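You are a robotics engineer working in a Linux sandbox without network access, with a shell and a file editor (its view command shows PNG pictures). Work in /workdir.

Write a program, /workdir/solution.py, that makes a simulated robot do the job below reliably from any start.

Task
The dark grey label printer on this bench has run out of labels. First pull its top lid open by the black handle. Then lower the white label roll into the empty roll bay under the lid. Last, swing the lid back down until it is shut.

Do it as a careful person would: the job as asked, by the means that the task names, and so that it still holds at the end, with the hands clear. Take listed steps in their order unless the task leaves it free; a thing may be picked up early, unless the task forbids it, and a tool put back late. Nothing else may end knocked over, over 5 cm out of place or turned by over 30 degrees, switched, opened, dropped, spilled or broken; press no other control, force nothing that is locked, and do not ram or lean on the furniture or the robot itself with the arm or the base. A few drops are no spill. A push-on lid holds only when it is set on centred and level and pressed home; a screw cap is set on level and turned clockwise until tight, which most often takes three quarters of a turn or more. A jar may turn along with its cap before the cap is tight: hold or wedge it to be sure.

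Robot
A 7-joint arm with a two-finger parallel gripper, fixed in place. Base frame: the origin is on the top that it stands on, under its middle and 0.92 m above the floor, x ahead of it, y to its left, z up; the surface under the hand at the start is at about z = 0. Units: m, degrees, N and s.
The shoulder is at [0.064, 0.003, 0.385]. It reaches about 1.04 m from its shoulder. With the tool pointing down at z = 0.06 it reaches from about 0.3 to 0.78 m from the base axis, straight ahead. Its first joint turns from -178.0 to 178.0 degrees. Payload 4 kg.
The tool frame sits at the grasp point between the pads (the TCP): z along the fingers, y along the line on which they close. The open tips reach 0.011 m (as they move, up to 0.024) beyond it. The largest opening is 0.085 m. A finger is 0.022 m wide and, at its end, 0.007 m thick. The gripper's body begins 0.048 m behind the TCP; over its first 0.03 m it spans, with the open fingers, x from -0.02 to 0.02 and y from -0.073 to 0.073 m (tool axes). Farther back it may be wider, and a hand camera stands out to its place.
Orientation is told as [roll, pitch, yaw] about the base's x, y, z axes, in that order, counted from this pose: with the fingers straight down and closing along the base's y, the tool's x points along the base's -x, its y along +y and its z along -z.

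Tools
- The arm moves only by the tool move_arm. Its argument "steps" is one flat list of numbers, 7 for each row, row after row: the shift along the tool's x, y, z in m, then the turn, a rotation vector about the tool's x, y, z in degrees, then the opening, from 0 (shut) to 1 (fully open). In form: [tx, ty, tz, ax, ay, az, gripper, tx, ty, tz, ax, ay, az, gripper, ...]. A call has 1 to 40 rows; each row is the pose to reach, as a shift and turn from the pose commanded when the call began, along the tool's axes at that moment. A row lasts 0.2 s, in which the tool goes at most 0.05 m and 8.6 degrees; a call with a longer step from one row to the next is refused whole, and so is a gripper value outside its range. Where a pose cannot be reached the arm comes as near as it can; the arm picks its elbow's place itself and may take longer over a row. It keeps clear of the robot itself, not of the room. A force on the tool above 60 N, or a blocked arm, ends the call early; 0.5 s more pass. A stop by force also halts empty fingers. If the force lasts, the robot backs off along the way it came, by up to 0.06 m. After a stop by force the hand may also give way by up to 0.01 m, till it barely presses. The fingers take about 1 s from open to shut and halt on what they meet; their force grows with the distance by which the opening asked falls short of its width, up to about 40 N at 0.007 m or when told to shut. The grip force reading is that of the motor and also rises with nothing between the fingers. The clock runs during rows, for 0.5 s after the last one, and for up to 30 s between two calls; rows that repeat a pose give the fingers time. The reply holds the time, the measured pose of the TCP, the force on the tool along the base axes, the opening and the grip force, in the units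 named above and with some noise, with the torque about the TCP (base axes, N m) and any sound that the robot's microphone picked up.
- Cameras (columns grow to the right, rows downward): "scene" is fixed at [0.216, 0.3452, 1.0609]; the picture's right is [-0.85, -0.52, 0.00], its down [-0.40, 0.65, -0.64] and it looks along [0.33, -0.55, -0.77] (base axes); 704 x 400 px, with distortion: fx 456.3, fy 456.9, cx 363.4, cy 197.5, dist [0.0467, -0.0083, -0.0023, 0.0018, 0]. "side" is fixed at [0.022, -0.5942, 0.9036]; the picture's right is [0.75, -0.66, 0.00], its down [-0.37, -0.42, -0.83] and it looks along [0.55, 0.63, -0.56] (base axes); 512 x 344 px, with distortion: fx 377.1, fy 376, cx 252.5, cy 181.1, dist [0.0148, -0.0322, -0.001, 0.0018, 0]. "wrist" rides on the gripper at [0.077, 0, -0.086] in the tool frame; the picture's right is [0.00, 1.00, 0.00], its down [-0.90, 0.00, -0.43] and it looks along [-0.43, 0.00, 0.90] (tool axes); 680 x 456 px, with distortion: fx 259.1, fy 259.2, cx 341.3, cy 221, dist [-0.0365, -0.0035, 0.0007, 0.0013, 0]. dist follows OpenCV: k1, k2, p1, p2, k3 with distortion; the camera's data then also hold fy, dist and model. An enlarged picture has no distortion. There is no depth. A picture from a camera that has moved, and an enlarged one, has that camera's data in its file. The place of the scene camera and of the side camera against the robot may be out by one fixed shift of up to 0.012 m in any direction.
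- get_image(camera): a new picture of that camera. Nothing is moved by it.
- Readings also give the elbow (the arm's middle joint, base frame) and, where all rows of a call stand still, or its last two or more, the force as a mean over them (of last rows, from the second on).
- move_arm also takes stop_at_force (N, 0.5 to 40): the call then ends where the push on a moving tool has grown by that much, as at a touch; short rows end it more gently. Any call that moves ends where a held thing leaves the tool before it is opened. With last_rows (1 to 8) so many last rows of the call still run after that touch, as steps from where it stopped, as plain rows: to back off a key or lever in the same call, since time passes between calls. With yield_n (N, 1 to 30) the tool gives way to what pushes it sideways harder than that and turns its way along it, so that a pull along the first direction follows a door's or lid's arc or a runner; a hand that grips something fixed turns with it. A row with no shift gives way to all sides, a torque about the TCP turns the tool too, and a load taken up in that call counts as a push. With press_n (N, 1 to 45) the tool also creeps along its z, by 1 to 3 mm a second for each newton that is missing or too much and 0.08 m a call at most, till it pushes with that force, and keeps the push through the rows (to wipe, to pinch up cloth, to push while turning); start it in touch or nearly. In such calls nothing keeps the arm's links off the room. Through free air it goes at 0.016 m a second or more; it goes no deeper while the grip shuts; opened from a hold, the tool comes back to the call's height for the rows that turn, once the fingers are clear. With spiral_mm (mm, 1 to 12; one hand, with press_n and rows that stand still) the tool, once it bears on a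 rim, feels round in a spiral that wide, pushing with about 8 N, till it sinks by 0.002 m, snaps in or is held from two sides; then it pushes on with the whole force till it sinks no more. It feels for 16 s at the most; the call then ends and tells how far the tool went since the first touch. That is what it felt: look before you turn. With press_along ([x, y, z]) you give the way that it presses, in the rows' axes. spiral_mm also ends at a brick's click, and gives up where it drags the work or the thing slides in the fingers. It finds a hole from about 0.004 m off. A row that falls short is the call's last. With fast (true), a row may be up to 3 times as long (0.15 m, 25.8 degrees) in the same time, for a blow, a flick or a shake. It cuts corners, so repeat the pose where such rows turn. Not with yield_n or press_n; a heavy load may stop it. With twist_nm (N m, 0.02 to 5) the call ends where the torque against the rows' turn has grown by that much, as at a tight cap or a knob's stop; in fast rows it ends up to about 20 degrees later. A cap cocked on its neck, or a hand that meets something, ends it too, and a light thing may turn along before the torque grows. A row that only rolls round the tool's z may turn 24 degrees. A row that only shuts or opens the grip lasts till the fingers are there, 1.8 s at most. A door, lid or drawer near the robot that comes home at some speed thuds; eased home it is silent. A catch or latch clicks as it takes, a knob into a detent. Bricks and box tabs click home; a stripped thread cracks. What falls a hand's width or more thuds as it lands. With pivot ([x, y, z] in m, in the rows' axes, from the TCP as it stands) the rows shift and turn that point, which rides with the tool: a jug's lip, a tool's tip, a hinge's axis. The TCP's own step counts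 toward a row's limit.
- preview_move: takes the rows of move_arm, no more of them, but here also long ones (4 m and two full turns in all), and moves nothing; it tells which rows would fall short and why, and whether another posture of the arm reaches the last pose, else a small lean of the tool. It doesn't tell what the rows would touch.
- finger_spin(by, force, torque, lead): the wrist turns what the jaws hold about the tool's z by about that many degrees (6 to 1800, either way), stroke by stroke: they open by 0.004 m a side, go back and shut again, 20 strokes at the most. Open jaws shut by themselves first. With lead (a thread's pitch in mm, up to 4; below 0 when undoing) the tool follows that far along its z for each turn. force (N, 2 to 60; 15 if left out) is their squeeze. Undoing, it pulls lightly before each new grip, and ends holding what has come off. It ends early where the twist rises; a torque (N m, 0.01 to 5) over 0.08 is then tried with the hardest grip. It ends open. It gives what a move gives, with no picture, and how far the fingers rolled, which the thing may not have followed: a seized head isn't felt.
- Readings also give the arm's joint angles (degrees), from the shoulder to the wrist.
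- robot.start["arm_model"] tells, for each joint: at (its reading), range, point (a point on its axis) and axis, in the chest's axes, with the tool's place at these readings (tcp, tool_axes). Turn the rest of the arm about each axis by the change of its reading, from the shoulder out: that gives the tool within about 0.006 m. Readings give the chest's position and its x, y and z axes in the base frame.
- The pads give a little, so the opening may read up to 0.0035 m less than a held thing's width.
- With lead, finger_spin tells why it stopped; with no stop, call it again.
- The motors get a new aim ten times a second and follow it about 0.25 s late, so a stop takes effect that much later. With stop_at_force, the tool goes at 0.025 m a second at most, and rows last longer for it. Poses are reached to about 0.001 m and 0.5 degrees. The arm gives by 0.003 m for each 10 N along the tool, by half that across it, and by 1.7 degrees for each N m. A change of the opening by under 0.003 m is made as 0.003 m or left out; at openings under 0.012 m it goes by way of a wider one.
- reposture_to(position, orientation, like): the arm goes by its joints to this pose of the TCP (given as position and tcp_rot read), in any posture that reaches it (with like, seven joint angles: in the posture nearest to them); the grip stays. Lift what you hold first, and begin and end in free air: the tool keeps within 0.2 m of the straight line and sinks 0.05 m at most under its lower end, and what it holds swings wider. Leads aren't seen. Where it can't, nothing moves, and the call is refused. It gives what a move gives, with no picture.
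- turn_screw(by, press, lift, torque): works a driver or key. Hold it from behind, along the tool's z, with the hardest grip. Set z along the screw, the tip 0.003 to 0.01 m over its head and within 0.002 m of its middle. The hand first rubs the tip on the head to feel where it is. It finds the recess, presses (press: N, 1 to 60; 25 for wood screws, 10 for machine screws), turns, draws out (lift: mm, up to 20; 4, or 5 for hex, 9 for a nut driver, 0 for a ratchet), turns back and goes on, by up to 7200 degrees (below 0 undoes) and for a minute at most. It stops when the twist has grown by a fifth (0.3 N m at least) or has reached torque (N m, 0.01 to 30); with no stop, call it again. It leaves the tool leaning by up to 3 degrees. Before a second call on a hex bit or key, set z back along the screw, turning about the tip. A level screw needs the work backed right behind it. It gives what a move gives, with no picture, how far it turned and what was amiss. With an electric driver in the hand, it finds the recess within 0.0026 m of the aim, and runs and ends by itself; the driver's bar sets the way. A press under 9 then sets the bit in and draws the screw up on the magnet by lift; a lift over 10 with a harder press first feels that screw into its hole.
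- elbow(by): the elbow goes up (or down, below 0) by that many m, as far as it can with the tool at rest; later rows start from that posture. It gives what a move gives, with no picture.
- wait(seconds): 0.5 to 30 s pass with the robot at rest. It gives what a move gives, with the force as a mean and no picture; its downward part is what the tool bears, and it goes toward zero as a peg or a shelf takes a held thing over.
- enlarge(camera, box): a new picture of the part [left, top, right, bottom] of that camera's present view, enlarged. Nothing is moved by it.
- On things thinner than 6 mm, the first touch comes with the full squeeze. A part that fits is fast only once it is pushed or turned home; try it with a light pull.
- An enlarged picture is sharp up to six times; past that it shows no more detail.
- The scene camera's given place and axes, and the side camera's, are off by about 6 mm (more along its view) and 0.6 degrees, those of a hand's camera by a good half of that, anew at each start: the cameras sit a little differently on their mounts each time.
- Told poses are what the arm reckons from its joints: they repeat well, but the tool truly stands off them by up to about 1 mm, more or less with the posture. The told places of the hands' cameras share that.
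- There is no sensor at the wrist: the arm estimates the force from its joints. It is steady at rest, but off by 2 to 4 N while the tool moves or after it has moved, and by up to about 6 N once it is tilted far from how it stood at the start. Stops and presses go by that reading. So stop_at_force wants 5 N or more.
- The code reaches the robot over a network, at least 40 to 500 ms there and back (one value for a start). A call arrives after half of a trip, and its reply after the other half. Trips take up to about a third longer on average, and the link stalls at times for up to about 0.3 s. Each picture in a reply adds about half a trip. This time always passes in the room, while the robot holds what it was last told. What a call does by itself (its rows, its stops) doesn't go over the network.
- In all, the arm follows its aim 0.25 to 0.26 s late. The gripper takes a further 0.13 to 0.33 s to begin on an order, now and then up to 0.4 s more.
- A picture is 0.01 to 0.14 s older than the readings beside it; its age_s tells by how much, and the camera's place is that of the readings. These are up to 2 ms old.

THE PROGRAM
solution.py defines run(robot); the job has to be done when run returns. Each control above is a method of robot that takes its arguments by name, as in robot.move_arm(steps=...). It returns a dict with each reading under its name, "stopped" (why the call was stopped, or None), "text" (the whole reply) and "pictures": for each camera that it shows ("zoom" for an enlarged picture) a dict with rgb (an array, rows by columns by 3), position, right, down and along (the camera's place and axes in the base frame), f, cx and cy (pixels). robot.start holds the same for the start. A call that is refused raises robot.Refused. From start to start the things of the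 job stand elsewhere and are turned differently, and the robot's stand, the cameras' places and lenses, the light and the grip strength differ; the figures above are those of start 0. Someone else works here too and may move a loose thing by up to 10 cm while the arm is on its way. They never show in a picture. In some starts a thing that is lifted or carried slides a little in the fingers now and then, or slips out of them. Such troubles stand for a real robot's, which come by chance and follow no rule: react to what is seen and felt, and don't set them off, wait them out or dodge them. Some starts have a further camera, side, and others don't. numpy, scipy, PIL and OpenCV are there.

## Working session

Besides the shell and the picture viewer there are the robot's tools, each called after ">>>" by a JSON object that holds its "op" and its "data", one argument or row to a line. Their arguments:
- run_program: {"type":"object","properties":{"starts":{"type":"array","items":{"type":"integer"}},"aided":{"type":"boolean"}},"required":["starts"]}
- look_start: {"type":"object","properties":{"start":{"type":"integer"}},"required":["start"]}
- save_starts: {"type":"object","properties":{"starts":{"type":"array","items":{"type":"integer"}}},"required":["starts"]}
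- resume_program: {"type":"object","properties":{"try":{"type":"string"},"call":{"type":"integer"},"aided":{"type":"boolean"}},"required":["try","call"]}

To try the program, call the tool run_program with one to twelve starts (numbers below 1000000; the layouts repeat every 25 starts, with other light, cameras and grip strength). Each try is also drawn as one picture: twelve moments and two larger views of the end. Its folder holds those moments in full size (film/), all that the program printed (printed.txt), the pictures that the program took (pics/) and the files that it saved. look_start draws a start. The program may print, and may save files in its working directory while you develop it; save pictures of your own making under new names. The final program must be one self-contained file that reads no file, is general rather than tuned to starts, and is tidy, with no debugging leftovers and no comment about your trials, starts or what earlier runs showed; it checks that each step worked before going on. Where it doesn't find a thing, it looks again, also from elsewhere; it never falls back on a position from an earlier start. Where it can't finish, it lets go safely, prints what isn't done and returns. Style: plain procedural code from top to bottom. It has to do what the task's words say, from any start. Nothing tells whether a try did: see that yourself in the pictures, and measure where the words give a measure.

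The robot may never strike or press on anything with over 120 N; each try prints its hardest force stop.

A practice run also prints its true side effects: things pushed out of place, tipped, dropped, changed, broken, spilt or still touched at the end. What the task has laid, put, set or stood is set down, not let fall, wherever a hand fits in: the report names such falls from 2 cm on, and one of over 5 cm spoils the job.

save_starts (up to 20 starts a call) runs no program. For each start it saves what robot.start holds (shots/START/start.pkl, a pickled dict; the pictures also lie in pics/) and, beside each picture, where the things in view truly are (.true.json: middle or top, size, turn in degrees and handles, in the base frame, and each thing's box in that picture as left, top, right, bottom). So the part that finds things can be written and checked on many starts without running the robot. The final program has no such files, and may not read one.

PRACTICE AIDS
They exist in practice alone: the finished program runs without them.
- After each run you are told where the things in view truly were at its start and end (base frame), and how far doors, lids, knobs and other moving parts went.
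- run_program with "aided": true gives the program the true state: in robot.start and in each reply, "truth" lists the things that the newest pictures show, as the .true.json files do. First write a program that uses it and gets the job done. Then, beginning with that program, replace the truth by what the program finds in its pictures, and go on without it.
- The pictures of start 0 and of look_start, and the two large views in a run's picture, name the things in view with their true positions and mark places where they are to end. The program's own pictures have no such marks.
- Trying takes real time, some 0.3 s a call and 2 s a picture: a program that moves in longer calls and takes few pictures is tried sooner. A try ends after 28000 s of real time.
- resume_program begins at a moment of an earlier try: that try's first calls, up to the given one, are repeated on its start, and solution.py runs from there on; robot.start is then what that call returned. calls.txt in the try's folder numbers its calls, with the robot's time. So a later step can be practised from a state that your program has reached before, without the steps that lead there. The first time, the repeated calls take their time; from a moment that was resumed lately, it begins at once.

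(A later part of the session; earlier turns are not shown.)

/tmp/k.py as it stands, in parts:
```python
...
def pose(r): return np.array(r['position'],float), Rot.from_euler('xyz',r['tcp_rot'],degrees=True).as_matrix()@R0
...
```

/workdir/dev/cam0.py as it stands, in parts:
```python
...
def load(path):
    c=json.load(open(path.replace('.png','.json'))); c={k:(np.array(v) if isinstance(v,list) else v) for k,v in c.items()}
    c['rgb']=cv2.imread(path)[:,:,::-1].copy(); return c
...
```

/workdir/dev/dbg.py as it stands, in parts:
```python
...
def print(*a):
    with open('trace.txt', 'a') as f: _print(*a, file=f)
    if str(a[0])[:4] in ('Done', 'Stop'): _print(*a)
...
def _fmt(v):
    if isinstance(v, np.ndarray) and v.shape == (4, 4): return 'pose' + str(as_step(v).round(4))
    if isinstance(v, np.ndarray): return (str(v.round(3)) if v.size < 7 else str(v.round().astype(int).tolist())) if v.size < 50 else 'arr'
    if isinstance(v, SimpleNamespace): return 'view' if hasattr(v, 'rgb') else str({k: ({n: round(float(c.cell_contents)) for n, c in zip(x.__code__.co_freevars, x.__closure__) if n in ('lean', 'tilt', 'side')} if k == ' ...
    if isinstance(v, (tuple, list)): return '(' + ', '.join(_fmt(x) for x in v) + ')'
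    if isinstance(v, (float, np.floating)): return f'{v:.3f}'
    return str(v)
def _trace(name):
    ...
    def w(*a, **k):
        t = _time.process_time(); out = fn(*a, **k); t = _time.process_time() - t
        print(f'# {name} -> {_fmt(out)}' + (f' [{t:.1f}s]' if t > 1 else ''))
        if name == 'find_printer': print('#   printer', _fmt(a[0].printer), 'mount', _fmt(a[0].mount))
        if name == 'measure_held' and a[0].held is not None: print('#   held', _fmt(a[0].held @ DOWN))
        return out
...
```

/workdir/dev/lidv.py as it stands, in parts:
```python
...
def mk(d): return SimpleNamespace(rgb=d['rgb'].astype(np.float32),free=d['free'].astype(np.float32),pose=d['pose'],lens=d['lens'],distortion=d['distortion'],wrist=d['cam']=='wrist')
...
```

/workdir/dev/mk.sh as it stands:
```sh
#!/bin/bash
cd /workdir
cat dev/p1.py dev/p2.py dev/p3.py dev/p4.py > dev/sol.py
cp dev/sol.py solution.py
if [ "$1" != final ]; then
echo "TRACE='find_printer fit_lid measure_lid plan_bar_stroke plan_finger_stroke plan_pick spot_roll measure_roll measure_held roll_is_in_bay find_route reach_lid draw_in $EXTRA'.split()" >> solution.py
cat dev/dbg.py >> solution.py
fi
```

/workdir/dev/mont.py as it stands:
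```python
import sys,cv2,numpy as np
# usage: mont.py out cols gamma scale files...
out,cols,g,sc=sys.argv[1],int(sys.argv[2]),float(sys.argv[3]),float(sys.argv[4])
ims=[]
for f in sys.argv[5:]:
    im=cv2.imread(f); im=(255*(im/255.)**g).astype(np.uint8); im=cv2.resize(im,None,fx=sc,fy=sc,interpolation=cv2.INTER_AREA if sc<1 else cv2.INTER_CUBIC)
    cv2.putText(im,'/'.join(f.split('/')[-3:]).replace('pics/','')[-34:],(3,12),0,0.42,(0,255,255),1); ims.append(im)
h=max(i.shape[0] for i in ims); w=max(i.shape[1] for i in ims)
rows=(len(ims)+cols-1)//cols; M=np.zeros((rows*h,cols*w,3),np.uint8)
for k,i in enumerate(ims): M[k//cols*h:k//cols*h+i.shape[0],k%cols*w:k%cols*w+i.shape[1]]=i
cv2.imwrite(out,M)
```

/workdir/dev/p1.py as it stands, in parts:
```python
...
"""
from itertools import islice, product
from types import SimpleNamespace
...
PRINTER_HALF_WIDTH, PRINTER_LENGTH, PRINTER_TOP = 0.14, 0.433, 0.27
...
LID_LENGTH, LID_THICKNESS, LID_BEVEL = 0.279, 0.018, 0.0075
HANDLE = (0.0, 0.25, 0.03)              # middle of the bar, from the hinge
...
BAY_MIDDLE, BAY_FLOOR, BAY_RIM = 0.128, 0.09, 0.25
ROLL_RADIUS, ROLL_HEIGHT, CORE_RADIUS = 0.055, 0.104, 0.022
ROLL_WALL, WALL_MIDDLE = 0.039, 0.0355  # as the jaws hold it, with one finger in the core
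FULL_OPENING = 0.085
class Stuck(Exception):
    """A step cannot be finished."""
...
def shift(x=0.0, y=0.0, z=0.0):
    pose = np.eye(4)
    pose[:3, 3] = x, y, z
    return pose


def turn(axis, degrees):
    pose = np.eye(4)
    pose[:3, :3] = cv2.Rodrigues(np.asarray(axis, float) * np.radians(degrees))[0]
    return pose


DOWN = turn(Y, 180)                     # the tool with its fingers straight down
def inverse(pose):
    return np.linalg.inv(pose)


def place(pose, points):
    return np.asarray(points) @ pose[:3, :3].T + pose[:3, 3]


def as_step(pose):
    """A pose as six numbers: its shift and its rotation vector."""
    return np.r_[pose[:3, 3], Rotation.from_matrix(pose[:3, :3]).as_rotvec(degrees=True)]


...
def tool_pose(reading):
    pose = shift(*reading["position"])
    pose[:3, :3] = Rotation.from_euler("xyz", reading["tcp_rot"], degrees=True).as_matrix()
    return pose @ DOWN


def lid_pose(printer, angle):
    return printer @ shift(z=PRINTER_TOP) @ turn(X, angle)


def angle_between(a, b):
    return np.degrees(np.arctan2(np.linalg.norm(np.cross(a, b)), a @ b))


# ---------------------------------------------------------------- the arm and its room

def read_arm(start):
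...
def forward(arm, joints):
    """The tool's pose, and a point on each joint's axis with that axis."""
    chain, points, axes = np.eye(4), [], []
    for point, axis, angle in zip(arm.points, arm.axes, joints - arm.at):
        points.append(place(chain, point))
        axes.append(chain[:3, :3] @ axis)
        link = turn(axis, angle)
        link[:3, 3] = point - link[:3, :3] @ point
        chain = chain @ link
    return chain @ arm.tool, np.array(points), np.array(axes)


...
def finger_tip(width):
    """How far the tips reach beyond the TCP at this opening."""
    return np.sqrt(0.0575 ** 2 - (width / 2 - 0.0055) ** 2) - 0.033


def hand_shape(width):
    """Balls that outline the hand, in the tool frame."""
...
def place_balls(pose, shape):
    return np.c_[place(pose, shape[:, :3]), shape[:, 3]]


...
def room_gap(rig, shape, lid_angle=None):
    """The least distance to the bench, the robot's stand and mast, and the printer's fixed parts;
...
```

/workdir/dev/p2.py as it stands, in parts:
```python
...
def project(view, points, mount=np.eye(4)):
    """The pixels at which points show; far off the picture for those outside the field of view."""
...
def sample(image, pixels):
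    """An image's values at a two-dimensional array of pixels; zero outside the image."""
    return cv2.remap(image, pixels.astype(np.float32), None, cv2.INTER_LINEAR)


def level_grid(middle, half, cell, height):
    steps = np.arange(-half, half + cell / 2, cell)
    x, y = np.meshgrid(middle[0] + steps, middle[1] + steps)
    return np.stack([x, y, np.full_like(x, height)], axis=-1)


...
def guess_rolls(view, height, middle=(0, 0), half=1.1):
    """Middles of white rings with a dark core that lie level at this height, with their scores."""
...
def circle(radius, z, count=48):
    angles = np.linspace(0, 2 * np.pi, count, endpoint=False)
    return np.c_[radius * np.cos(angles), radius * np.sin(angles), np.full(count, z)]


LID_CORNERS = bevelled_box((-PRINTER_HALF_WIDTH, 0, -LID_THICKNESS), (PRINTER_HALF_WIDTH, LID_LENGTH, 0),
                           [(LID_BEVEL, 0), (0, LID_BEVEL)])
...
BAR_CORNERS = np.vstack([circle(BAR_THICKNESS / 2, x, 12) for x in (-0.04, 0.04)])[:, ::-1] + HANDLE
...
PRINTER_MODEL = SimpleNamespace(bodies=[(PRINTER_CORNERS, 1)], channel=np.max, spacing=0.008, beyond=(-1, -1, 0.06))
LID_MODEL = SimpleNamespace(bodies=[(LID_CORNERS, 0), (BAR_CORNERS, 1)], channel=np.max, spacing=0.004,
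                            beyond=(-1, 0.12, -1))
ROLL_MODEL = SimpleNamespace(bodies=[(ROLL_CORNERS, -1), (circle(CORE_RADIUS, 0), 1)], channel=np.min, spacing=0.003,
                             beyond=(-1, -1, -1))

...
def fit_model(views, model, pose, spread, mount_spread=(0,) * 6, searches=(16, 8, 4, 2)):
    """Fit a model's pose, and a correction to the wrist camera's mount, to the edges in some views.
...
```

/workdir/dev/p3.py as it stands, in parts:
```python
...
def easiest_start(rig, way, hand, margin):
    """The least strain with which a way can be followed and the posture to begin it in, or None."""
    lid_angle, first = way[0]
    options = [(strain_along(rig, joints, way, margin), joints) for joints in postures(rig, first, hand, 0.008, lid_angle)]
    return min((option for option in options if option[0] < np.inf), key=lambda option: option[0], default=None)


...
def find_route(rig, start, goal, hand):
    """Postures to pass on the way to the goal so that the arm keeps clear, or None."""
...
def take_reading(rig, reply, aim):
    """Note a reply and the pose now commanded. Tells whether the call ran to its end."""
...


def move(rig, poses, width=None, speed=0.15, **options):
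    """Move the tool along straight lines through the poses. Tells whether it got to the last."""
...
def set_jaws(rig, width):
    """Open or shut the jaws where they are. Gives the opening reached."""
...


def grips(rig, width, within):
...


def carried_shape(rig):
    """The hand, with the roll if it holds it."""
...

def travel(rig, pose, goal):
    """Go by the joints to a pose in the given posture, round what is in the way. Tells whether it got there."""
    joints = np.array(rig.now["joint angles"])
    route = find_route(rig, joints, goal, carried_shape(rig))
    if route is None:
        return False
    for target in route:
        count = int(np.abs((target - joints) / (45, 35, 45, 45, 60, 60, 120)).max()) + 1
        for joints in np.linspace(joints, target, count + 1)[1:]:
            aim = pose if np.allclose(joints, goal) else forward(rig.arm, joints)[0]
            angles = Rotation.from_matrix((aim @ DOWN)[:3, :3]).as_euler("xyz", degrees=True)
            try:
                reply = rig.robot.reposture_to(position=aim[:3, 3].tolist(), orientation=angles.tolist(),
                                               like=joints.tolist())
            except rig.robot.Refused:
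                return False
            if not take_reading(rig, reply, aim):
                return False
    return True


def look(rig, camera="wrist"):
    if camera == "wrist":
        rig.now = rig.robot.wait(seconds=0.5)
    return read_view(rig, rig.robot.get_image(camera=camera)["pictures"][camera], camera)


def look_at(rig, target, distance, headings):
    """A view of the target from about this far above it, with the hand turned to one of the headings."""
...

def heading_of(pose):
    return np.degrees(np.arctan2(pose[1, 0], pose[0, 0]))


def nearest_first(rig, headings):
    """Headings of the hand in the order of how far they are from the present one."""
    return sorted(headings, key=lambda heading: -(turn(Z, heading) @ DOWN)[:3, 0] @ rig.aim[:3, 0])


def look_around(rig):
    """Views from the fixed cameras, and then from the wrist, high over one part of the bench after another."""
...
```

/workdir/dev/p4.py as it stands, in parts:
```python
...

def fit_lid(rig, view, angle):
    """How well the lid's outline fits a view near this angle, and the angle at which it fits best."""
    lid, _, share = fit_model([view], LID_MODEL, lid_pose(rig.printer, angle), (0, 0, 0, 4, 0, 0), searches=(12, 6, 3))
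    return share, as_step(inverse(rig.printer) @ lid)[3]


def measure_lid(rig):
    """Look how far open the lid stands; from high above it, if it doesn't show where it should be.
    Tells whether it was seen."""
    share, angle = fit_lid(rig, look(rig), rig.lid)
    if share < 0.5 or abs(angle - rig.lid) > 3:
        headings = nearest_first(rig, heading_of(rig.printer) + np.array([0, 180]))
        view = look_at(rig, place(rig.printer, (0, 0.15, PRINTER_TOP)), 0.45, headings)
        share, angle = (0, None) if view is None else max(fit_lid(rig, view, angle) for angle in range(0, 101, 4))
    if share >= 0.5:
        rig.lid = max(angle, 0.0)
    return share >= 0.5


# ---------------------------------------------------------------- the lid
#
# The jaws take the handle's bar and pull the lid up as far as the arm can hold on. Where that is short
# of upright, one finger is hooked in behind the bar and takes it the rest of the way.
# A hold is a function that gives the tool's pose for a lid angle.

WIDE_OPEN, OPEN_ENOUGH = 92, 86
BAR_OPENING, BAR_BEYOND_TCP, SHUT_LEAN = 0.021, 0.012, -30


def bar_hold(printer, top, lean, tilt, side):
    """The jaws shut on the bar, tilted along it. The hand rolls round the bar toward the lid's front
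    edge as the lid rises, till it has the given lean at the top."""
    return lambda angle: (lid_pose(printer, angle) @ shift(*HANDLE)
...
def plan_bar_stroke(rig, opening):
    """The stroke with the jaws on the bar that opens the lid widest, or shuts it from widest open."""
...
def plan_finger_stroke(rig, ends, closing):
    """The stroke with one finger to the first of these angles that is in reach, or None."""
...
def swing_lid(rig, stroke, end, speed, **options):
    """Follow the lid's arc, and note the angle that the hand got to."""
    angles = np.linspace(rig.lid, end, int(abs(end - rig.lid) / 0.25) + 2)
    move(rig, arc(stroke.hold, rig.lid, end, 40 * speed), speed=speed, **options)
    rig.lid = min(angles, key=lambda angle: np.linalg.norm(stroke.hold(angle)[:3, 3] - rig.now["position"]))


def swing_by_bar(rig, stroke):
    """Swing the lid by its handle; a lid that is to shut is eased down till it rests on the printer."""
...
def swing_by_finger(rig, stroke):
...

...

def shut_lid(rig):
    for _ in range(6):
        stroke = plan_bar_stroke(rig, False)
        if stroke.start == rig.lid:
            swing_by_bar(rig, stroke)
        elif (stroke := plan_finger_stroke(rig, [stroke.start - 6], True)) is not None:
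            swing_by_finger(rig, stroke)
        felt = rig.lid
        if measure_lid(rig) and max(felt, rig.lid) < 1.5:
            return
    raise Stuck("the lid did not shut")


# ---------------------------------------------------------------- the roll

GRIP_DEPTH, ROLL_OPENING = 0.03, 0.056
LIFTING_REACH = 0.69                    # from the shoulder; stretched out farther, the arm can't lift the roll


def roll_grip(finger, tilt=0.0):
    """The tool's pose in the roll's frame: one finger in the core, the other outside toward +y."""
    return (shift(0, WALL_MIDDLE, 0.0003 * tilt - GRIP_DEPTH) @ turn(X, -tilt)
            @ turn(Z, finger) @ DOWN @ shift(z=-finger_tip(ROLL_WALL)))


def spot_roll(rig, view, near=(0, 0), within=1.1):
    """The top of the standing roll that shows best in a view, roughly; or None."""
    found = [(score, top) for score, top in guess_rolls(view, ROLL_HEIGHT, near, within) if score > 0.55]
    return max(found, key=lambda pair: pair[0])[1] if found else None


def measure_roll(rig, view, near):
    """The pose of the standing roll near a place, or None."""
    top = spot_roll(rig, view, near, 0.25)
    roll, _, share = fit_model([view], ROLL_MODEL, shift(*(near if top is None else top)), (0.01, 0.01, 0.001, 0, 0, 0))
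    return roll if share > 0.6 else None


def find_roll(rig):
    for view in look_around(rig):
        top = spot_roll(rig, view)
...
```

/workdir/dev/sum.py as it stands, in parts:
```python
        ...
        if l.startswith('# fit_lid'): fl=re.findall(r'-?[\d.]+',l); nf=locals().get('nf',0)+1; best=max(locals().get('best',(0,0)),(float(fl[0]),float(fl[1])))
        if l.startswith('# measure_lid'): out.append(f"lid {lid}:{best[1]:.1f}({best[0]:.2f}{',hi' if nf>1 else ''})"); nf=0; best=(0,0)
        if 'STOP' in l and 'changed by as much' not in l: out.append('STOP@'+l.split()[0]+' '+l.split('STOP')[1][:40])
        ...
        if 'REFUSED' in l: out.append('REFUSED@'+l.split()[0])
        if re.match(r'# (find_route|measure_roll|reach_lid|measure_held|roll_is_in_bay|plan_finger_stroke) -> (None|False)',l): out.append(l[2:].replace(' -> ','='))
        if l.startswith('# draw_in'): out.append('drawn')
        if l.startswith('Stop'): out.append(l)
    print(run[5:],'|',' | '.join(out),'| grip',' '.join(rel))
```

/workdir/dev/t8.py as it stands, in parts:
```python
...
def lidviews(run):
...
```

```bash
cd /workdir; cat > dev/lidv3.py <<'E'
import sys,pickle; sys.path.insert(0,'dev')
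from lidv import *
from multiprocessing import Pool
S=pickle.load(open('/tmp/lidviews.pkl','rb'))
def plain(view,lid):
    below=place(inverse(lid),view.pose[:3,3])[2]<-LID_THICKNESS/2
    px=project(view,place(lid,level_grid((0,LID_LENGTH/2),0.125,0.01,-LID_THICKNESS*below)))
    c=sample(cv2.blur(view.rgb,(3,3)),px)[sample(view.free,px)>0.99]
    if len(c)<20: return 0.0
    usual=np.median(c,axis=0)
    return np.mean(np.abs(c-usual).max(axis=1)<0.2*usual.max()+3)
def fl(rig,view,angle):
    lid,_,share=fit_model([view],LID_MODEL,lid_pose(rig.printer,angle),(0.001,0.001,0.001,4,0,0),searches=(12,6,3))
    return share,plain(view,lid),as_step(inverse(rig.printer)@lid)[3]
def one(k):
    run,d=S[k]; v=mk(d); rig=SimpleNamespace(printer=d['printer']); t=d['truth']['lid']; out=[]
    hi=d['tool'][2,3]>0.58 and d['tool'][2,3]-0.27>0.3 and np.linalg.norm(d['tool'][:3,3]-place(lid_pose(d['printer'],t),HANDLE))>0.13
    return run,d['n'],t,bool(hi),fl(rig,v,t),np.array([fl(rig,v,x) for x in range(0,101,5)])
if __name__=='__main__':
    R=Pool(2).map(one,range(len(S)))
    pickle.dump(R,open('/tmp/R.pkl','wb'))
    print('true plain',np.percentile([r[4][1] for r in R],[0,3,10,25,50]).round(2))
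    for r in R:
        F=r[5]; F=F[(abs(F[:,2]-r[2])>3.5)&(F[:,2]>-2.5)&(F[:,2]<102)]; f=F[np.argmax(F[:,0]*F[:,1]**3)]
        if r[3] or r[4][0]*r[4][1]**3<0.45 or f[0]*f[1]**3>0.3: print(r[0][5:],*r[1:4],np.round(r[4],2),np.round(f,2))
E
OMP_NUM_THREADS=1 timeout 570 python3 dev/lidv3.py
```

```text
true plain [0.56 0.63 0.66 0.73 0.8 ]
013_start1 25 90.9 False [ 0.83  0.75 91.46] [ 0.37  0.68 95.16]
013_start10 24 70.1 False [ 0.5   0.8  70.14] [ 0.38  0.8  78.  ]
013_start10 27 70.1 True [ 0.93  0.77 69.89] [ 0.45  0.75 63.22]
013_start10 35 90.7 False [ 0.68  0.84 90.86] [ 0.17  0.8  80.88]
013_start10 73 64.1 False [ 0.94  0.68 64.  ] [ 0.21  0.59 56.56]
013_start10 84 -0.0 False [ 0.58  0.9  -0.12] [0.34 0.87 6.63]
013_start11 25 65.7 False [ 0.62  0.66 65.91] [ 0.4   0.77 73.59]
013_start11 34 90.2 False [ 0.71  0.85 90.42] [ 0.2   0.74 81.7 ]
013_start11 83 90.2 False [ 0.   1.  90.2] [ 0.48  0.46 24.39]
013_start11 86 90.2 True [ 0.46  1.   90.06] [ 0.45  0.99 86.26]
013_start11 95 90.2 False [ 0.1   1.   89.66] [ 0.21  0.97 30.56]
013_start11 99 90.2 True [ 0.57  1.   90.07] [ 0.36  0.98 86.28]
013_start11 107 59.6 False [ 0.8   0.72 59.63] [ 0.21  0.73 54.16]
013_start11 118 -0.0 False [0.47 0.92 0.09] [ 0.22  0.79 19.38]
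013_start12 25 91.5 False [ 0.78  0.77 91.43] [ 0.2   0.72 86.87]
013_start12 66 -0.0 False [0.51 0.9  0.38] [ 0.18  1.   29.22]
013_start2 24 87.6 False [ 0.79  0.68 87.87] [ 0.27  0.61 95.78]
013_start3 24 69.6 False [ 0.69  0.79 69.86] [ 0.29  0.78 78.21]
013_start3 27 69.6 True [ 0.93  0.62 69.53] [ 0.45  0.73 62.86]
013_start3 35 90.7 False [ 0.74  0.66 90.96] [ 0.14  0.69 94.53]
013_start3 73 64.2 False [ 0.88  0.66 64.17] [ 0.11  0.67 59.23]
013_start3 84 -0.0 False [0.83 0.88 0.2 ] [0.53 0.85 6.51]
013_start4 25 77.3 False [ 0.85  0.61 77.34] [0.46 0.49 1.57]
013_start4 71 70.3 False [ 0.8   0.79 70.23] [ 0.25  0.79 60.75]
013_start4 82 -0.0 False [0.5  0.9  0.23] [ 0.22  0.9  75.38]
013_start5 24 69.7 False [ 0.58  0.75 69.84] [ 0.44  0.83 78.16]
013_start5 32 90.2 False [ 0.75  0.82 90.39] [ 0.14  0.83 94.16]
013_start5 69 63.5 False [ 0.83  0.66 63.62] [  0.28   0.65 101.  ]
013_start5 81 -0.0 False [ 0.47  0.9  -0.14] [ 0.3   0.79 14.89]
013_start6 24 69.7 False [ 0.64  0.78 69.93] [ 0.22  0.88 78.12]
013_start6 32 90.0 False [ 0.77  0.83 90.2 ] [ 0.18  0.78 81.66]
013_start6 102 63.1 False [ 0.72  0.68 63.53] [ 0.21  0.44 55.87]
013_start6 113 -0.0 False [0.65 0.9  0.29] [0.51 0.89 3.88]
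013_start6 117 -0.0 True [ 0.69  0.97 -0.24] [ 0.22  0.9  20.32]
013_start7 24 69.7 False [ 0.58  0.78 70.56] [ 0.42  0.85 78.17]
013_start7 27 69.7 True [ 0.91  0.74 69.84] [ 0.36  0.68 58.68]
013_start7 35 90.5 False [ 0.73  0.77 91.05] [ 0.14  0.78 94.66]
013_start7 72 64.3 False [ 0.95  0.63 63.97] [ 0.11  0.79 59.09]
013_start7 83 -0.0 False [ 0.32  0.87 -0.3 ] [0.47 0.86 5.87]
013_start7 87 -0.0 True [0.58 0.96 0.34] [ 0.29  0.9  19.7 ]
013_start8 24 91.2 False [ 0.67  0.76 91.51] [ 0.36  0.7  95.28]
013_start8 65 -0.0 False [ 0.61  0.88 -0.11] [ 0.22  0.91 81.08]
013_start9 24 69.9 False [ 0.45  0.77 70.11] [ 0.44  0.81 78.14]
013_start9 27 69.9 True [ 0.94  0.75 69.9 ] [ 0.45  0.75 63.21]
013_start9 35 90.7 False [ 0.74  0.79 90.96] [ 0.15  0.79 94.53]
013_start9 72 64.2 False [ 0.92  0.63 64.11] [ 0.1   0.76 58.99]
013_start9 83 -0.0 False [ 0.4   0.89 -0.06] [ 0.23  0.78 14.57]
014_start25 24 91.7 False [ 0.77  0.74 91.84] [ 0.34  0.67 95.64]
014_start26 25 90.8 False [ 0.8   0.73 90.97] [ 0.35  0.7  94.79]
014_start27 24 87.9 False [ 0.86  0.66 88.27] [ 0.26  0.6  96.18]
014_start27 64 -0.0 False [0.58 0.89 0.39] [ 0.2   0.9  77.33]
014_start28 24 70.1 False [ 0.51  0.81 70.11] [ 0.4   0.82 77.75]
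014_start28 32 90.6 False [ 0.73  0.71 90.86] [ 0.15  0.72 94.36]
014_start28 70 64.3 False [ 0.89  0.65 64.  ] [ 0.21  0.62 56.59]
014_start28 81 -0.0 False [ 0.64  0.89 -0.27] [0.55 0.84 5.81]
014_start28 85 -0.0 True [0.53 0.97 0.39] [ 0.29  0.9  20.49]
014_start29 25 77.3 False [ 0.87  0.56 77.37] [0.43 0.46 1.6 ]
014_start29 71 69.8 False [ 0.83  0.81 69.85] [ 0.24  0.75 60.17]
014_start29 82 -0.0 False [0.54 0.91 0.05] [ 0.2   0.92 98.6 ]
014_start30 24 69.6 False [ 0.49  0.75 69.42] [ 0.45  0.8  78.71]
014_start30 32 89.9 False [ 0.73  0.82 89.85] [ 0.29  0.77 86.04]
014_start30 82 -0.0 False [ 0.52  0.94 -0.06] [0.31 0.87 5.99]
014_start30 107 -0.0 True [ 0.92  0.98 -0.15] [0.4  0.97 8.09]
014_start31 24 69.6 False [ 0.59  0.75 69.7 ] [ 0.19  0.86 78.31]
014_start32 24 69.5 False [ 0.42  0.65 69.79] [ 0.41  0.78 78.48]
014_start32 27 69.5 True [ 0.86  0.67 69.48] [ 0.16  0.61 58.72]
014_start32 35 90.2 False [ 0.73  0.74 90.44] [ 0.15  0.73 94.23]
014_start32 72 63.6 False [ 0.83  0.69 63.6 ] [ 0.28  0.62 98.38]
014_start32 83 -0.0 False [0.66 0.86 0.19] [0.44 0.81 6.78]
014_start33 26 91.4 False [ 0.79  0.74 91.83] [ 0.21  0.72 86.99]
014_start34 24 69.6 False [ 0.48  0.71 69.82] [ 0.41  0.81 78.2 ]
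014_start34 32 90.5 False [ 0.74  0.76 90.73] [ 0.14  0.74 94.46]
014_start34 70 63.9 False [ 0.85  0.69 63.83] [ 0.1   0.66 58.95]
014_start34 81 -0.0 False [ 0.5   0.9  -0.14] [0.26 0.83 6.38]
014_start35 24 69.5 False [ 0.73  0.82 69.9 ] [ 0.4   0.8  77.71]
014_start35 32 90.3 False [ 0.75  0.8  90.82] [ 0.24  0.72 85.6 ]
014_start35 70 63.9 False [ 0.87  0.73 64.08] [ 0.21  0.74 70.09]
014_start35 81 -0.0 False [0.53 0.88 1.72] [ 0.23  0.77 15.28]
014_start35 85 -0.0 True [ 0.93  0.97 -0.23] [0.42 0.96 8.76]
014_start36 24 65.6 False [ 0.71  0.73 65.88] [ 0.5   0.45 53.43]
014_start36 33 90.7 False [ 0.51  0.87 90.83] [ 0.2   0.79 85.1 ]
014_start36 93 60.3 False [ 0.82  0.7  60.4 ] [ 0.21  0.72 53.49]
```

```bash
cd /workdir; python3 - <<'E'
import glob,subprocess
fs=[]
for s in (36,34,28,26):
    F=sorted(glob.glob(f'runs/014_start{s}/film/*.png')); fs+=[F[1],F[6],F[7]]
subprocess.run(['python3','dev/mont.py','/tmp/a.png','3','0.8','1.0']+fs)
E
```

```text
(no output)
```

View /tmp/a.png

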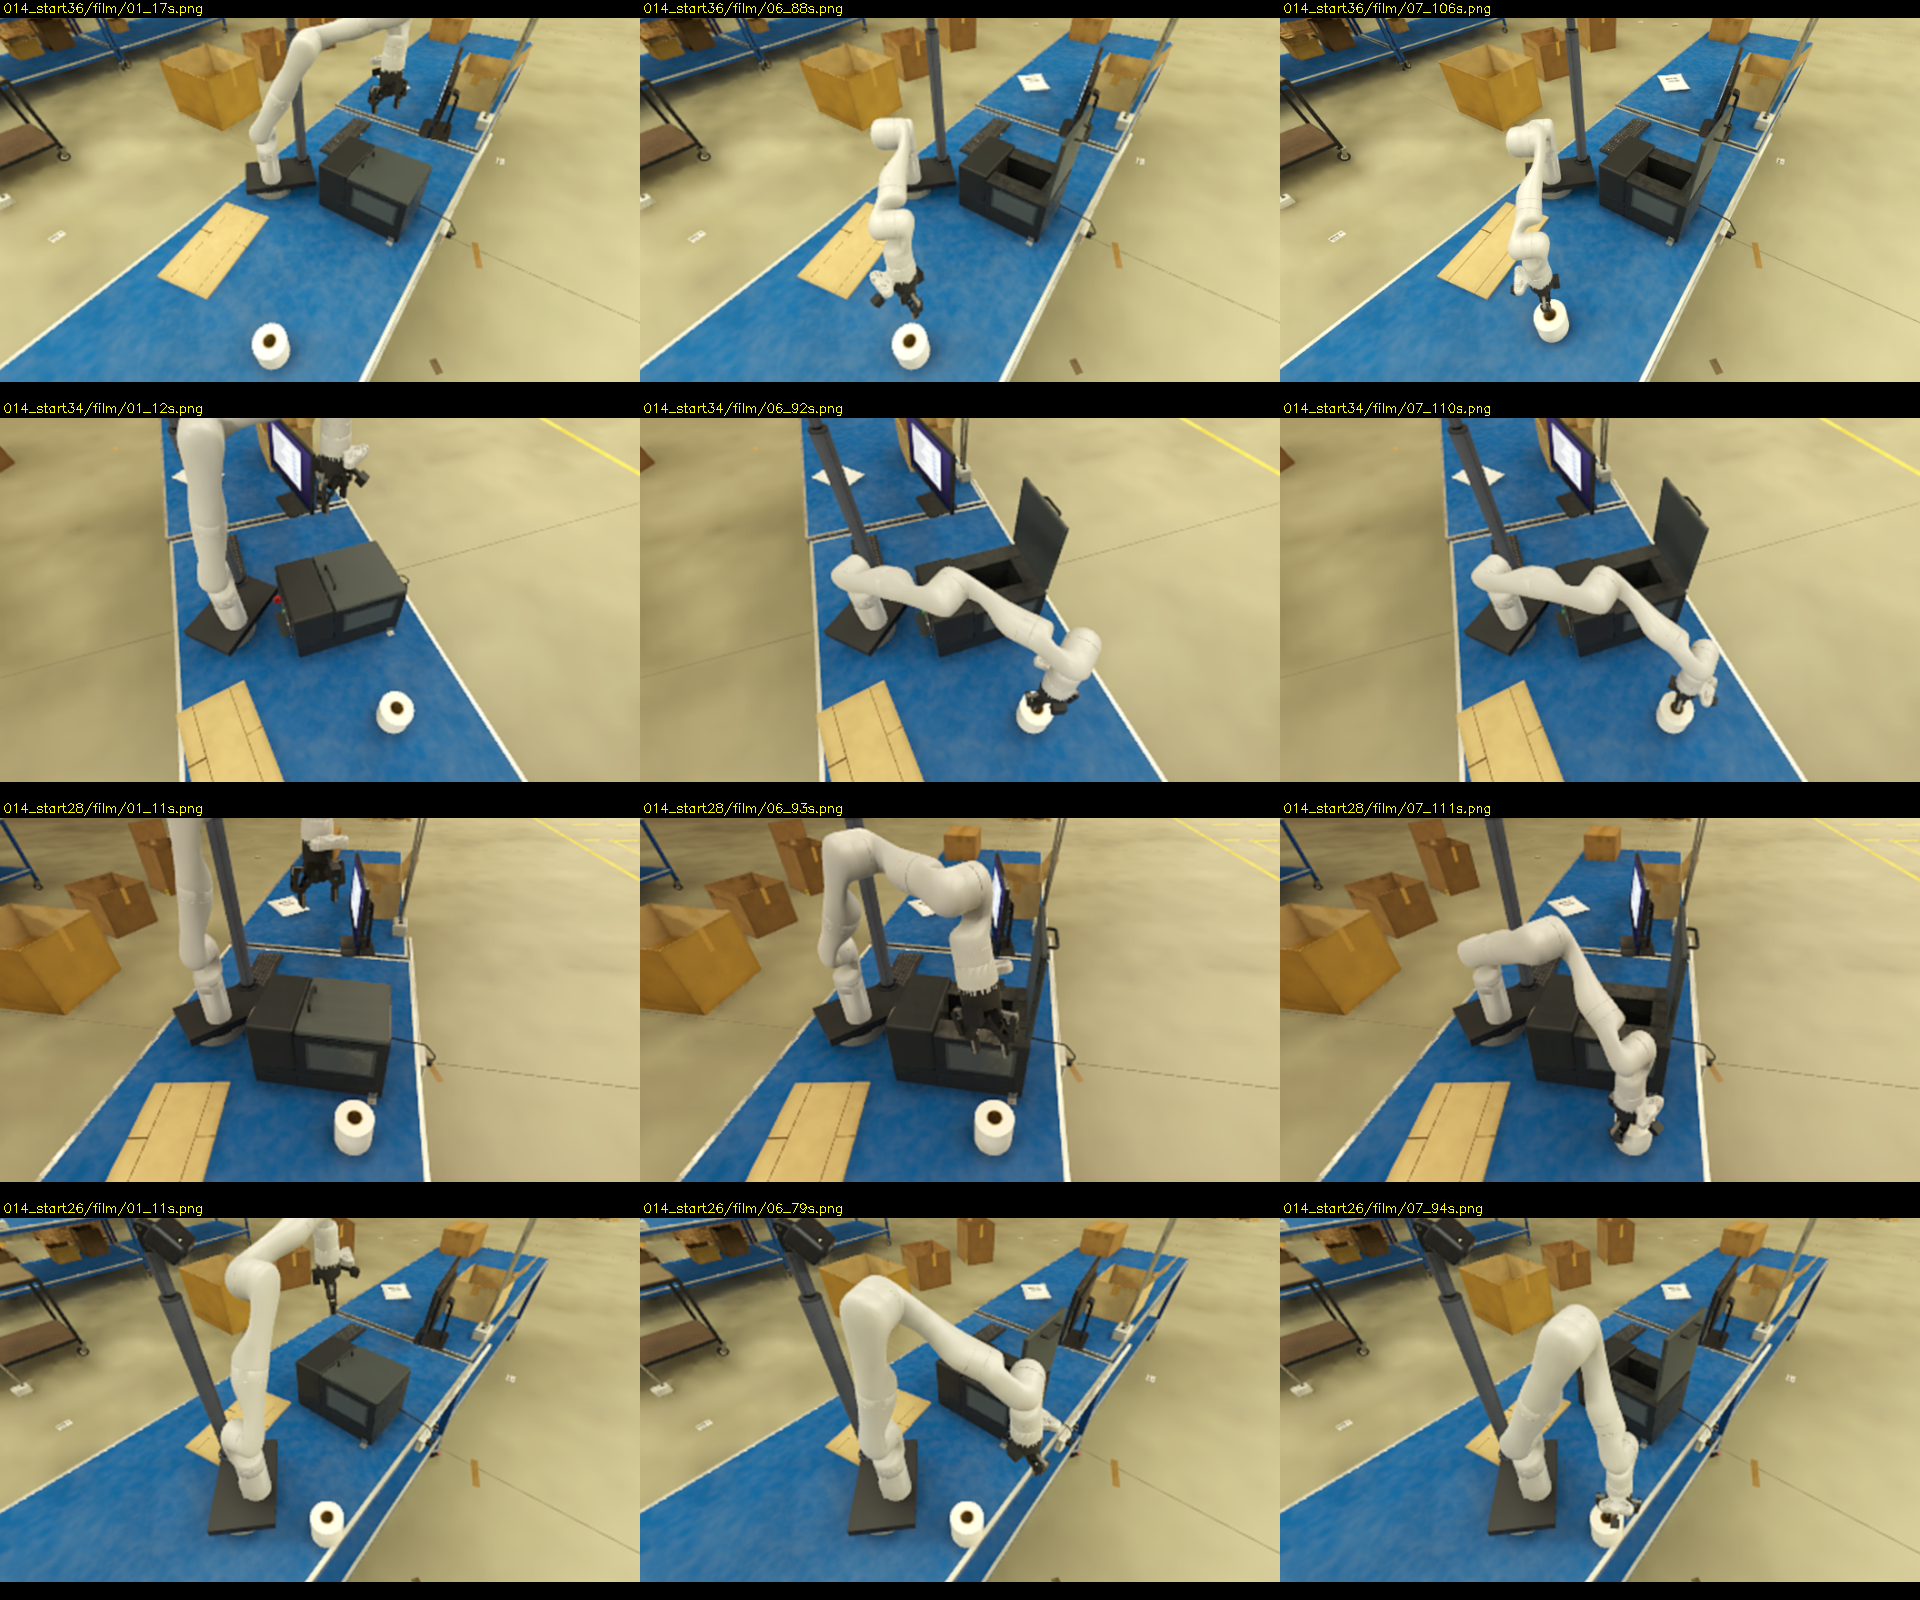

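```bash
cd /workdir; mkdir -p dev/v1; cp dev/p?.py dev/v1/; python3 - <<'E'
import re
def sub(f,a,b):
    s=open(f).read(); assert s.count(a)==1,(f,a,s.count(a)); open(f,'w').write(s.replace(a,b))
def between(f,a,b,new):
    s=open(f).read(); i=s.index(a); j=s.index(b,i) if b else len(s); open(f,'w').write(s[:i]+new+s[j:])
sub('dev/p1.py','from itertools import islice, product','from itertools import chain, islice, product')
between('dev/p1.py','def angle_between','# ---------------------------------------------------------------- the arm','''def heading_of(pose):
    return np.degrees(np.arctan2(pose[1, 0], pose[0, 0]))


''')
sub('dev/p1.py','''    chain, points, axes = np.eye(4), [], []
    for point, axis, angle in zip(arm.points, arm.axes, joints - arm.at):
        points.append(place(chain, point))
        axes.append(chain[:3, :3] @ axis)
        link = turn(axis, angle)
        link[:3, 3] = point - link[:3, :3] @ point
        chain = chain @ link
    return chain @ arm.tool,''','''    moved, points, axes = np.eye(4), [], []
    for point, axis, angle in zip(arm.points, arm.axes, joints - arm.at):
        points.append(place(moved, point))
        axes.append(moved[:3, :3] @ axis)
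        link = turn(axis, angle)
        link[:3, 3] = point - link[:3, :3] @ point
        moved = moved @ link
    return moved @ arm.tool,''')
between('dev/p3.py','def heading_of','def nearest_first','')
between('dev/p3.py','def travel(','def look(','''def reposture(rig, pose, joints):
    """Go by the joints to a pose; where the robot refuses that, lead the tool along the same way."""
    angles = Rotation.from_matrix((pose @ DOWN)[:3, :3]).as_euler("xyz", degrees=True)
    try:
        reply = rig.robot.reposture_to(position=pose[:3, 3].tolist(), orientation=angles.tolist(), like=joints.tolist())
    except rig.robot.Refused:
        way = np.linspace(rig.now["joint angles"], joints, 8)[1:-1]
        return move(rig, [forward(rig.arm, posture)[0] for posture in way] + [pose])
    return take_reading(rig, reply, pose)


def travel(rig, pose, goal):
    """Go to a pose in the given posture, round what is in the way. Tells whether it got there."""
    joints = np.array(rig.now["joint angles"])
    route = find_route(rig, joints, goal, carried_shape(rig))
    if route is None:
        return False
    for target in route:
        count = int(np.abs((target - joints) / (45, 35, 45, 45, 60, 60, 120)).max()) + 1
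        for joints in np.linspace(joints, target, count + 1)[1:]:
            if not reposture(rig, pose if np.allclose(joints, goal) else forward(rig.arm, joints)[0], joints):
                return False
    return True


''')
sub('dev/p2.py','''LID_MODEL = SimpleNamespace(bodies=[(LID_CORNERS, 0), (BAR_CORNERS, 1)], channel=np.max, spacing=0.004,
                            beyond=(-1, 0.12, -1))
''','''LID_MODEL = SimpleNamespace(bodies=[(LID_CORNERS, 0), (BAR_CORNERS, 1)], channel=np.max, spacing=0.004,
                            beyond=(-1, 0.12, -1))
UNDERSIDE_MODEL = SimpleNamespace(bodies=[(LID_CORNERS, 0)], channel=np.max, spacing=0.004, beyond=(-1, 0.12, -1))
''')
between('dev/p4.py','def fit_lid(','# ---------------------------------------------------------------- the lid','''def fit_lid(rig, view, angle):
    """How well the lid's outline fits a view near this angle, and the angle at which it fits best."""
    lid = lid_pose(rig.printer, angle)
    model = UNDERSIDE_MODEL if place(inverse(lid), view.pose[:3, 3])[2] < -0.08 else LID_MODEL
    lid, _, share = fit_model([view], model, lid, (0.001, 0.001, 0.001, 4, 0, 0), searches=(12, 6, 3))
    angle = as_step(inverse(rig.printer) @ lid)[3]
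    return share * (-2.5 < angle < 102), max(angle, 0.0)


def measure_lid_from_above(rig):
    """Look from high above how far open the lid stands. Tells whether it was seen."""
    for heading in nearest_first(rig, heading_of(rig.printer) + np.array([0, 180])):
        view = look_at(rig, place(rig.printer, (0, 0.15, PRINTER_TOP)), 0.45, [heading])
        if view is not None:
            fits = [fit_lid(rig, view, angle) for angle in (rig.lid, *range(0, 101, 4))]
            share, angle = max(fits, key=lambda fit: fit[0] + 0.1 * (abs(fit[1] - rig.lid) < 2.5))
            if share > 0.45:
                rig.lid = angle
                return True
    return False


def measure_lid(rig):
    """Look whether the lid stands where the hand left it, and else where it does. Tells whether it was seen."""
    share, angle = fit_lid(rig, look(rig), rig.lid)
    if share < 0.4 or abs(angle - rig.lid) > 2.5:
        return measure_lid_from_above(rig)
    rig.lid = angle
    return True


''')
between('dev/p4.py','def shut_lid(',None,'''def shut_lid(rig):
    for _ in range(6):
        stroke = plan_bar_stroke(rig, False)
        if stroke.start == rig.lid:
            swing_by_bar(rig, stroke)
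        elif (stroke := plan_finger_stroke(rig, [stroke.start - 6], True)) is not None:
            swing_by_finger(rig, stroke)
        if rig.lid > SHUT_ENOUGH:
            measure_lid(rig)
        elif measure_lid_from_above(rig) and rig.lid <= SHUT_ENOUGH:
            return
    raise Stuck("the lid did not shut")


# ---------------------------------------------------------------- the roll

GRIP_DEPTH, ROLL_OPENING = 0.036, 0.053
LIFTING_REACH = 0.69                    # of the TCP from the shoulder; stretched farther, the arm can't lift the roll
BENCH_LIFT, BAY_LIFT = 0.06, PRINTER_TOP + 0.035 - BAY_FLOOR


def roll_grip(finger, tilt=0.0):
    """The tool's pose in the roll's frame: one finger in the core, the other outside toward +y."""
    return (shift(0, WALL_MIDDLE, 0.0007 * tilt - GRIP_DEPTH) @ turn(X, -tilt)
            @ turn(Z, finger) @ DOWN @ shift(z=-finger_tip(ROLL_WALL)))


def in_bay(rig):
    """The pose of the roll when it stands in the bay."""
    return rig.printer @ shift(0, BAY_MIDDLE, BAY_FLOOR + ROLL_HEIGHT)


def overreach(rig, pose):
    """How much too far out the tool would be for lifting the roll."""
    return max(np.linalg.norm(pose[:2, 3] - rig.arm.points[1, :2]) - LIFTING_REACH, 0.0)


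def spot_roll(view, near=(0, 0), within=1.1):
    """The pose of the standing roll that shows best in a view, roughly; or None."""
    found = [(score, top) for score, top in guess_rolls(view, ROLL_HEIGHT, near, within) if score > 0.55]
    return shift(*max(found, key=lambda pair: pair[0])[1]) if found else None


def measure_roll(view, expected):
    """The pose of the roll if it stands near the expected one, or None."""
    rough = spot_roll(view, expected[:2, 3], 0.25)
    roll, _, share = fit_model([view], ROLL_MODEL, expected if rough is None else rough, (0.01, 0.01, 0.001, 0, 0, 0))
    return roll if share > 0.6 else None


def find_roll(rig):
    """Look for the roll where it last stood, if it has been seen, and then all round."""
    for rough in chain([rig.roll], map(spot_roll, look_around(rig))):
        view = None if rough is None else look_at(rig, rough[:3, 3], 0.25, nearest_first(rig, range(0, 360, 30)))
        roll = None if view is None else measure_roll(view, rough)
        if roll is not None:
            return roll
    raise Stuck("the roll was not found")


def plan_lowering(rig, spot, lift, grip):
    """The strain and the posture from which the roll can be lowered to a spot in this grip, or None."""
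    way = [(rig.lid, shift(z=height) @ spot @ grip) for height in np.linspace(lift, 0, 5)]
    return easiest_start(rig, way, hand_shape(ROLL_WALL), 0.008)


def plan_pick(rig, roll):
    """The turned roll frame, the finger for the core, the tilt and the posture with which to take the roll."""
    hand = hand_shape(ROLL_OPENING)
    lowerings = {finger: plan_lowering(rig, in_bay(rig), BAY_LIFT, roll_grip(finger)) for finger in (0, 180)}
    for tilt in (0, 6, 12, 18, 25, 32):
        options = []
        for heading, finger in product(range(0, 360, 15), filter(lowerings.get, lowerings)):
            turned = roll @ turn(Z, heading)
            way = [(rig.lid, shift(z=height) @ turned @ roll_grip(finger, tilt)) for height in (BENCH_LIFT, 0.03, 0)]
            gap = min(room_gap(rig, place_balls(pose, hand), rig.lid) for _, pose in way)
            if gap > 0.006 and (plan := easiest_start(rig, way, hand, 0.008)) is not None:
                cost = (plan[0] + lowerings[finger][0] + 0.05 * abs(plan[1][6]) - 2000 * min(gap, 0.04)
                        + 5000 * overreach(rig, turned @ roll_grip(finger)))
                options.append((cost, turned, finger, tilt, plan[1]))
        if options:
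            return min(options, key=lambda option: option[0])[1:]
    raise Stuck("the roll is out of reach")


def reach_roll(rig):
    """Bring the open jaws over the roll, following it if it has been moved. Gives the finger and tilt, or None."""
    roll = find_roll(rig)
    for _ in range(4):
        rig.roll, finger, tilt, joints = plan_pick(rig, roll)
        if not travel(rig, shift(z=BENCH_LIFT) @ rig.roll @ roll_grip(finger, tilt), joints):
            return None
        roll = measure_roll(look(rig), rig.roll)
        if roll is None:
            return None
        if np.linalg.norm(roll[:3, 3] - rig.roll[:3, 3]) < 0.008:
            rig.roll[:3, 3] = roll[:3, 3]
            return finger, tilt
    return None


def draw_in(rig, finger):
    """Slide the gripped roll over the bench to where the arm can lift it."""
    upright = rig.roll @ roll_grip(finger)
    inward = np.r_[rig.arm.points[1, :2] - upright[:2, 3], 0]
    inward *= (overreach(rig, upright) + 0.015) / np.linalg.norm(inward)
    for swing in (0, 25, -25, 45, -45):
        nearer = shift(*place(turn(Z, swing), inward) / np.cos(np.radians(swing))) @ rig.roll
        if room_gap(rig, place_balls(nearer, np.c_[circle(ROLL_RADIUS, 0), np.zeros(48)])) > 0.015:
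            rig.roll = nearer
            move(rig, [shift(z=rig.aim[2, 3] - upright[2, 3]) @ nearer @ roll_grip(finger)], stop_at_force=20)
            return


def holds_roll(rig):
    return grips(rig, ROLL_WALL, 0.008)


def measure_held(rig):
    """Look how the roll sits in the hand. Tells whether it is still there."""
    view = look(rig)
    tool = tool_pose(rig.now)
    roll, _, share = fit_model([view], ROLL_MODEL, tool @ rig.held, (0.005, 0.005, 0.008, 6, 6, 0))
    if not holds_roll(rig):
        rig.held = None
    elif share > 0.5:
        rig.held = inverse(tool) @ roll
    return rig.held is not None


def leave_roll(rig):
    """Let go of the roll and draw the fingers up out of it."""
    set_jaws(rig, ROLL_OPENING)
    rig.held = None
    move(rig, [shift(z=BENCH_LIFT) @ rig.aim], speed=0.05)


def pick_roll(rig):
    """Take the roll by its wall and lift it a little. Tells whether it is held."""
    set_jaws(rig, ROLL_OPENING)
    if (hold := reach_roll(rig)) is None:
        return False
    finger, tilt = hold
    grasp = rig.roll @ roll_grip(finger, tilt)
    if move(rig, [shift(z=GRIP_DEPTH + 0.01) @ grasp]) and move(rig, [grasp], stop_at_force=8):
        set_jaws(rig, 0)
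    if holds_roll(rig) and overreach(rig, rig.roll @ roll_grip(finger)) > 0:
        draw_in(rig, finger)
    elif holds_roll(rig):
        rig.held = inverse(roll_grip(finger))
        move(rig, [shift(z=BENCH_LIFT) @ grasp], speed=0.06)
        if measure_held(rig):
            return True
    leave_roll(rig)
    return False


def set_down(rig, spot, lift):
    """Carry the roll to this high over a spot, lower it till it stands there and let go.
    Where it meets something on the way down, it is lifted again."""
    plan = plan_lowering(rig, spot, lift, inverse(rig.held))
    arrived = plan is not None and travel(rig, shift(z=lift) @ spot @ inverse(rig.held), plan[1])
    if not measure_held(rig) or not arrived:
        return
    standing = spot @ inverse(rig.held)
    move(rig, [shift(z=lift - sunk) @ standing for sunk in (0.01, 0.03)], speed=0.05)
    move(rig, [shift(z=-0.008) @ standing], stop_at_force=10)
    if not measure_held(rig) or (tool_pose(rig.now) @ rig.held)[2, 3] < spot[2, 3] + 0.008:
        leave_roll(rig)
    move(rig, [shift(z=lift) @ standing], speed=0.1)


def roll_is_in_bay(rig):
    """Look into the bay, from above if the camera is not over it."""
    spot = in_bay(rig)
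    if np.linalg.norm(rig.aim[:2, 3] - spot[:2, 3]) < 0.06:
        view = look(rig)
    else:
        view = look_at(rig, spot[:3, 3], 0.4, nearest_first(rig, heading_of(rig.printer) + np.array([0, 180])))
    if view is None:
        return False
    roll, _, share = fit_model([view], ROLL_MODEL, spot, (0.005, 0.01, 0.01, 0, 0, 0))
    return share > 0.5 and np.linalg.norm(roll[:3, 3] - spot[:3, 3]) < 0.02


def load_roll(rig):
    for _ in range(8):
        if rig.held is not None or pick_roll(rig):
            set_down(rig, in_bay(rig), BAY_LIFT)
            if rig.held is None and roll_is_in_bay(rig):
                return
    raise Stuck("the roll did not get into the bay")


# ---------------------------------------------------------------- the job

def run(robot):
    start = robot.start
    rig = SimpleNamespace(robot=robot, now=start, aim=tool_pose(start), width=FULL_OPENING, arm=read_arm(start),
                          fixed_cameras=[name for name in start["pictures"] if name != "wrist"],
                          mount=np.eye(4), printer=None, lid=0.0, roll=None, held=None)
    steps = [("find the printer", find_printer), ("open the lid", open_lid),
             ("put the roll in the bay", load_roll), ("shut the lid", shut_lid)]
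    for index, (_, step) in enumerate(steps):
        try:
            step(rig)
        except (Stuck, robot.Refused) as reason:
            print(f"Stopped: {reason}. Not done: {', '.join(name for name, _ in steps[index:])}.")
            for _ in range(3):
                if rig.held is not None:
                    set_down(rig, rig.roll, BENCH_LIFT)
            return
    print("Done: the roll stands in the bay and the lid is shut.")
''')
sub('dev/p4.py','WIDE_OPEN, OPEN_ENOUGH = 92, 86','WIDE_OPEN, OPEN_ENOUGH, SHUT_ENOUGH = 92, 86, 1.5')
sub('dev/p4.py','''    rig.lid = min(angles, key=lambda angle: np.linalg.norm(stroke.hold(angle)[:3, 3] - rig.now["position"]))''','''    rig.lid = min(angles, key=lambda angle: np.linalg.norm(stroke.hold(angle)[:3, 3] - rig.now["position"]))''')
E
sed -i 's/find_printer fit_lid measure_lid /find_printer fit_lid measure_lid measure_lid_from_above fit_model /' dev/mk.sh; dev/mk.sh; python3 -c "import solution"; grep -n "np.arange(rig.lid, -0.1" dev/p4.py
```

```text
127:    for top in np.arange(WIDE_OPEN, 50, -2) if opening else np.arange(rig.lid, -0.1, -2):
```

```bash
cd /workdir; python3 - <<'E'
def sub(f,a,b):
    s=open(f).read(); assert s.count(a)==1,(f,a,s.count(a)); open(f,'w').write(s.replace(a,b))
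sub('dev/p4.py','''    rig.lid = min(angles, key=lambda angle: np.linalg.norm(stroke.hold(angle)[:3, 3] - rig.now["position"]))''',
'''    rig.lid = min(angles.clip(0), key=lambda angle: np.linalg.norm(stroke.hold(angle)[:3, 3] - rig.now["position"]))''')
sub('dev/dbg.py',"print(f'# {name} -> {_fmt(out)}' + (f' [{t:.1f}s]' if t > 1 else ''))","""if name != 'fit_model': print(f'# {name} -> {_fmt(out)}' + (f' [{t:.1f}s]' if t > 1 else ''))
        elif a[1] is ROLL_MODEL or a[1] is PRINTER_MODEL: print(f'# share {"roll" if a[1] is ROLL_MODEL else "printer"} {out[2]:.2f}')
        if name.startswith('measure_lid'): print(f'#   lidnow {a[0].lid:.1f}')""")
sub('dev/sum.py',"""        if l.startswith('# measure_lid'): out.append(f"lid {lid}:{best[1]:.1f}({best[0]:.2f}{',hi' if nf>1 else ''})"); nf=0; best=(0,0)""",
"""        if l.startswith('#   lidnow') and nf: out.append(f"lid {lid}:{l.split()[-1]}({best[0]:.2f}{',hi' if nf>1 else ''})"); nf=0; best=(0,0)
        if l.startswith('# share roll'): shares.append(l.split()[-1][1:])""")
sub('dev/sum.py',"rel=[]","rel=[]; shares=[]")
sub('dev/sum.py',"' '.join(rel))","' '.join(rel),'| sh',' '.join(shares))")
sub('dev/sum.py',"reach_lid|","reach_lid|measure_lid|measure_lid_from_above|")
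E
dev/mk.sh; cat dev/tr.sh
```

```text
#!/bin/bash
# compact trace: tr.sh rundir [from] [to]
f=$1/trace.txt; [ -f $f ] || f=$(find $1 -name trace.txt | head -1); [ -n "$f" ] || f=$1/printed.txt
grep -v '^\.\.\.' $f | grep -v "${SKIP:-find_route}" | sed -E 's/ t[0-9.]+ p/ p/; s/ \{.stops so far.: [0-9]+\}//; s/pose\[ *-?0\. +-?0\. +-?0\. +-?0\. +-?0\. +-?0\. *\], //; s/  +/ /g; s/, /,/g' | cut -c1-${W:-190} | sed -n "${2:-1},${3:-400}p"
```

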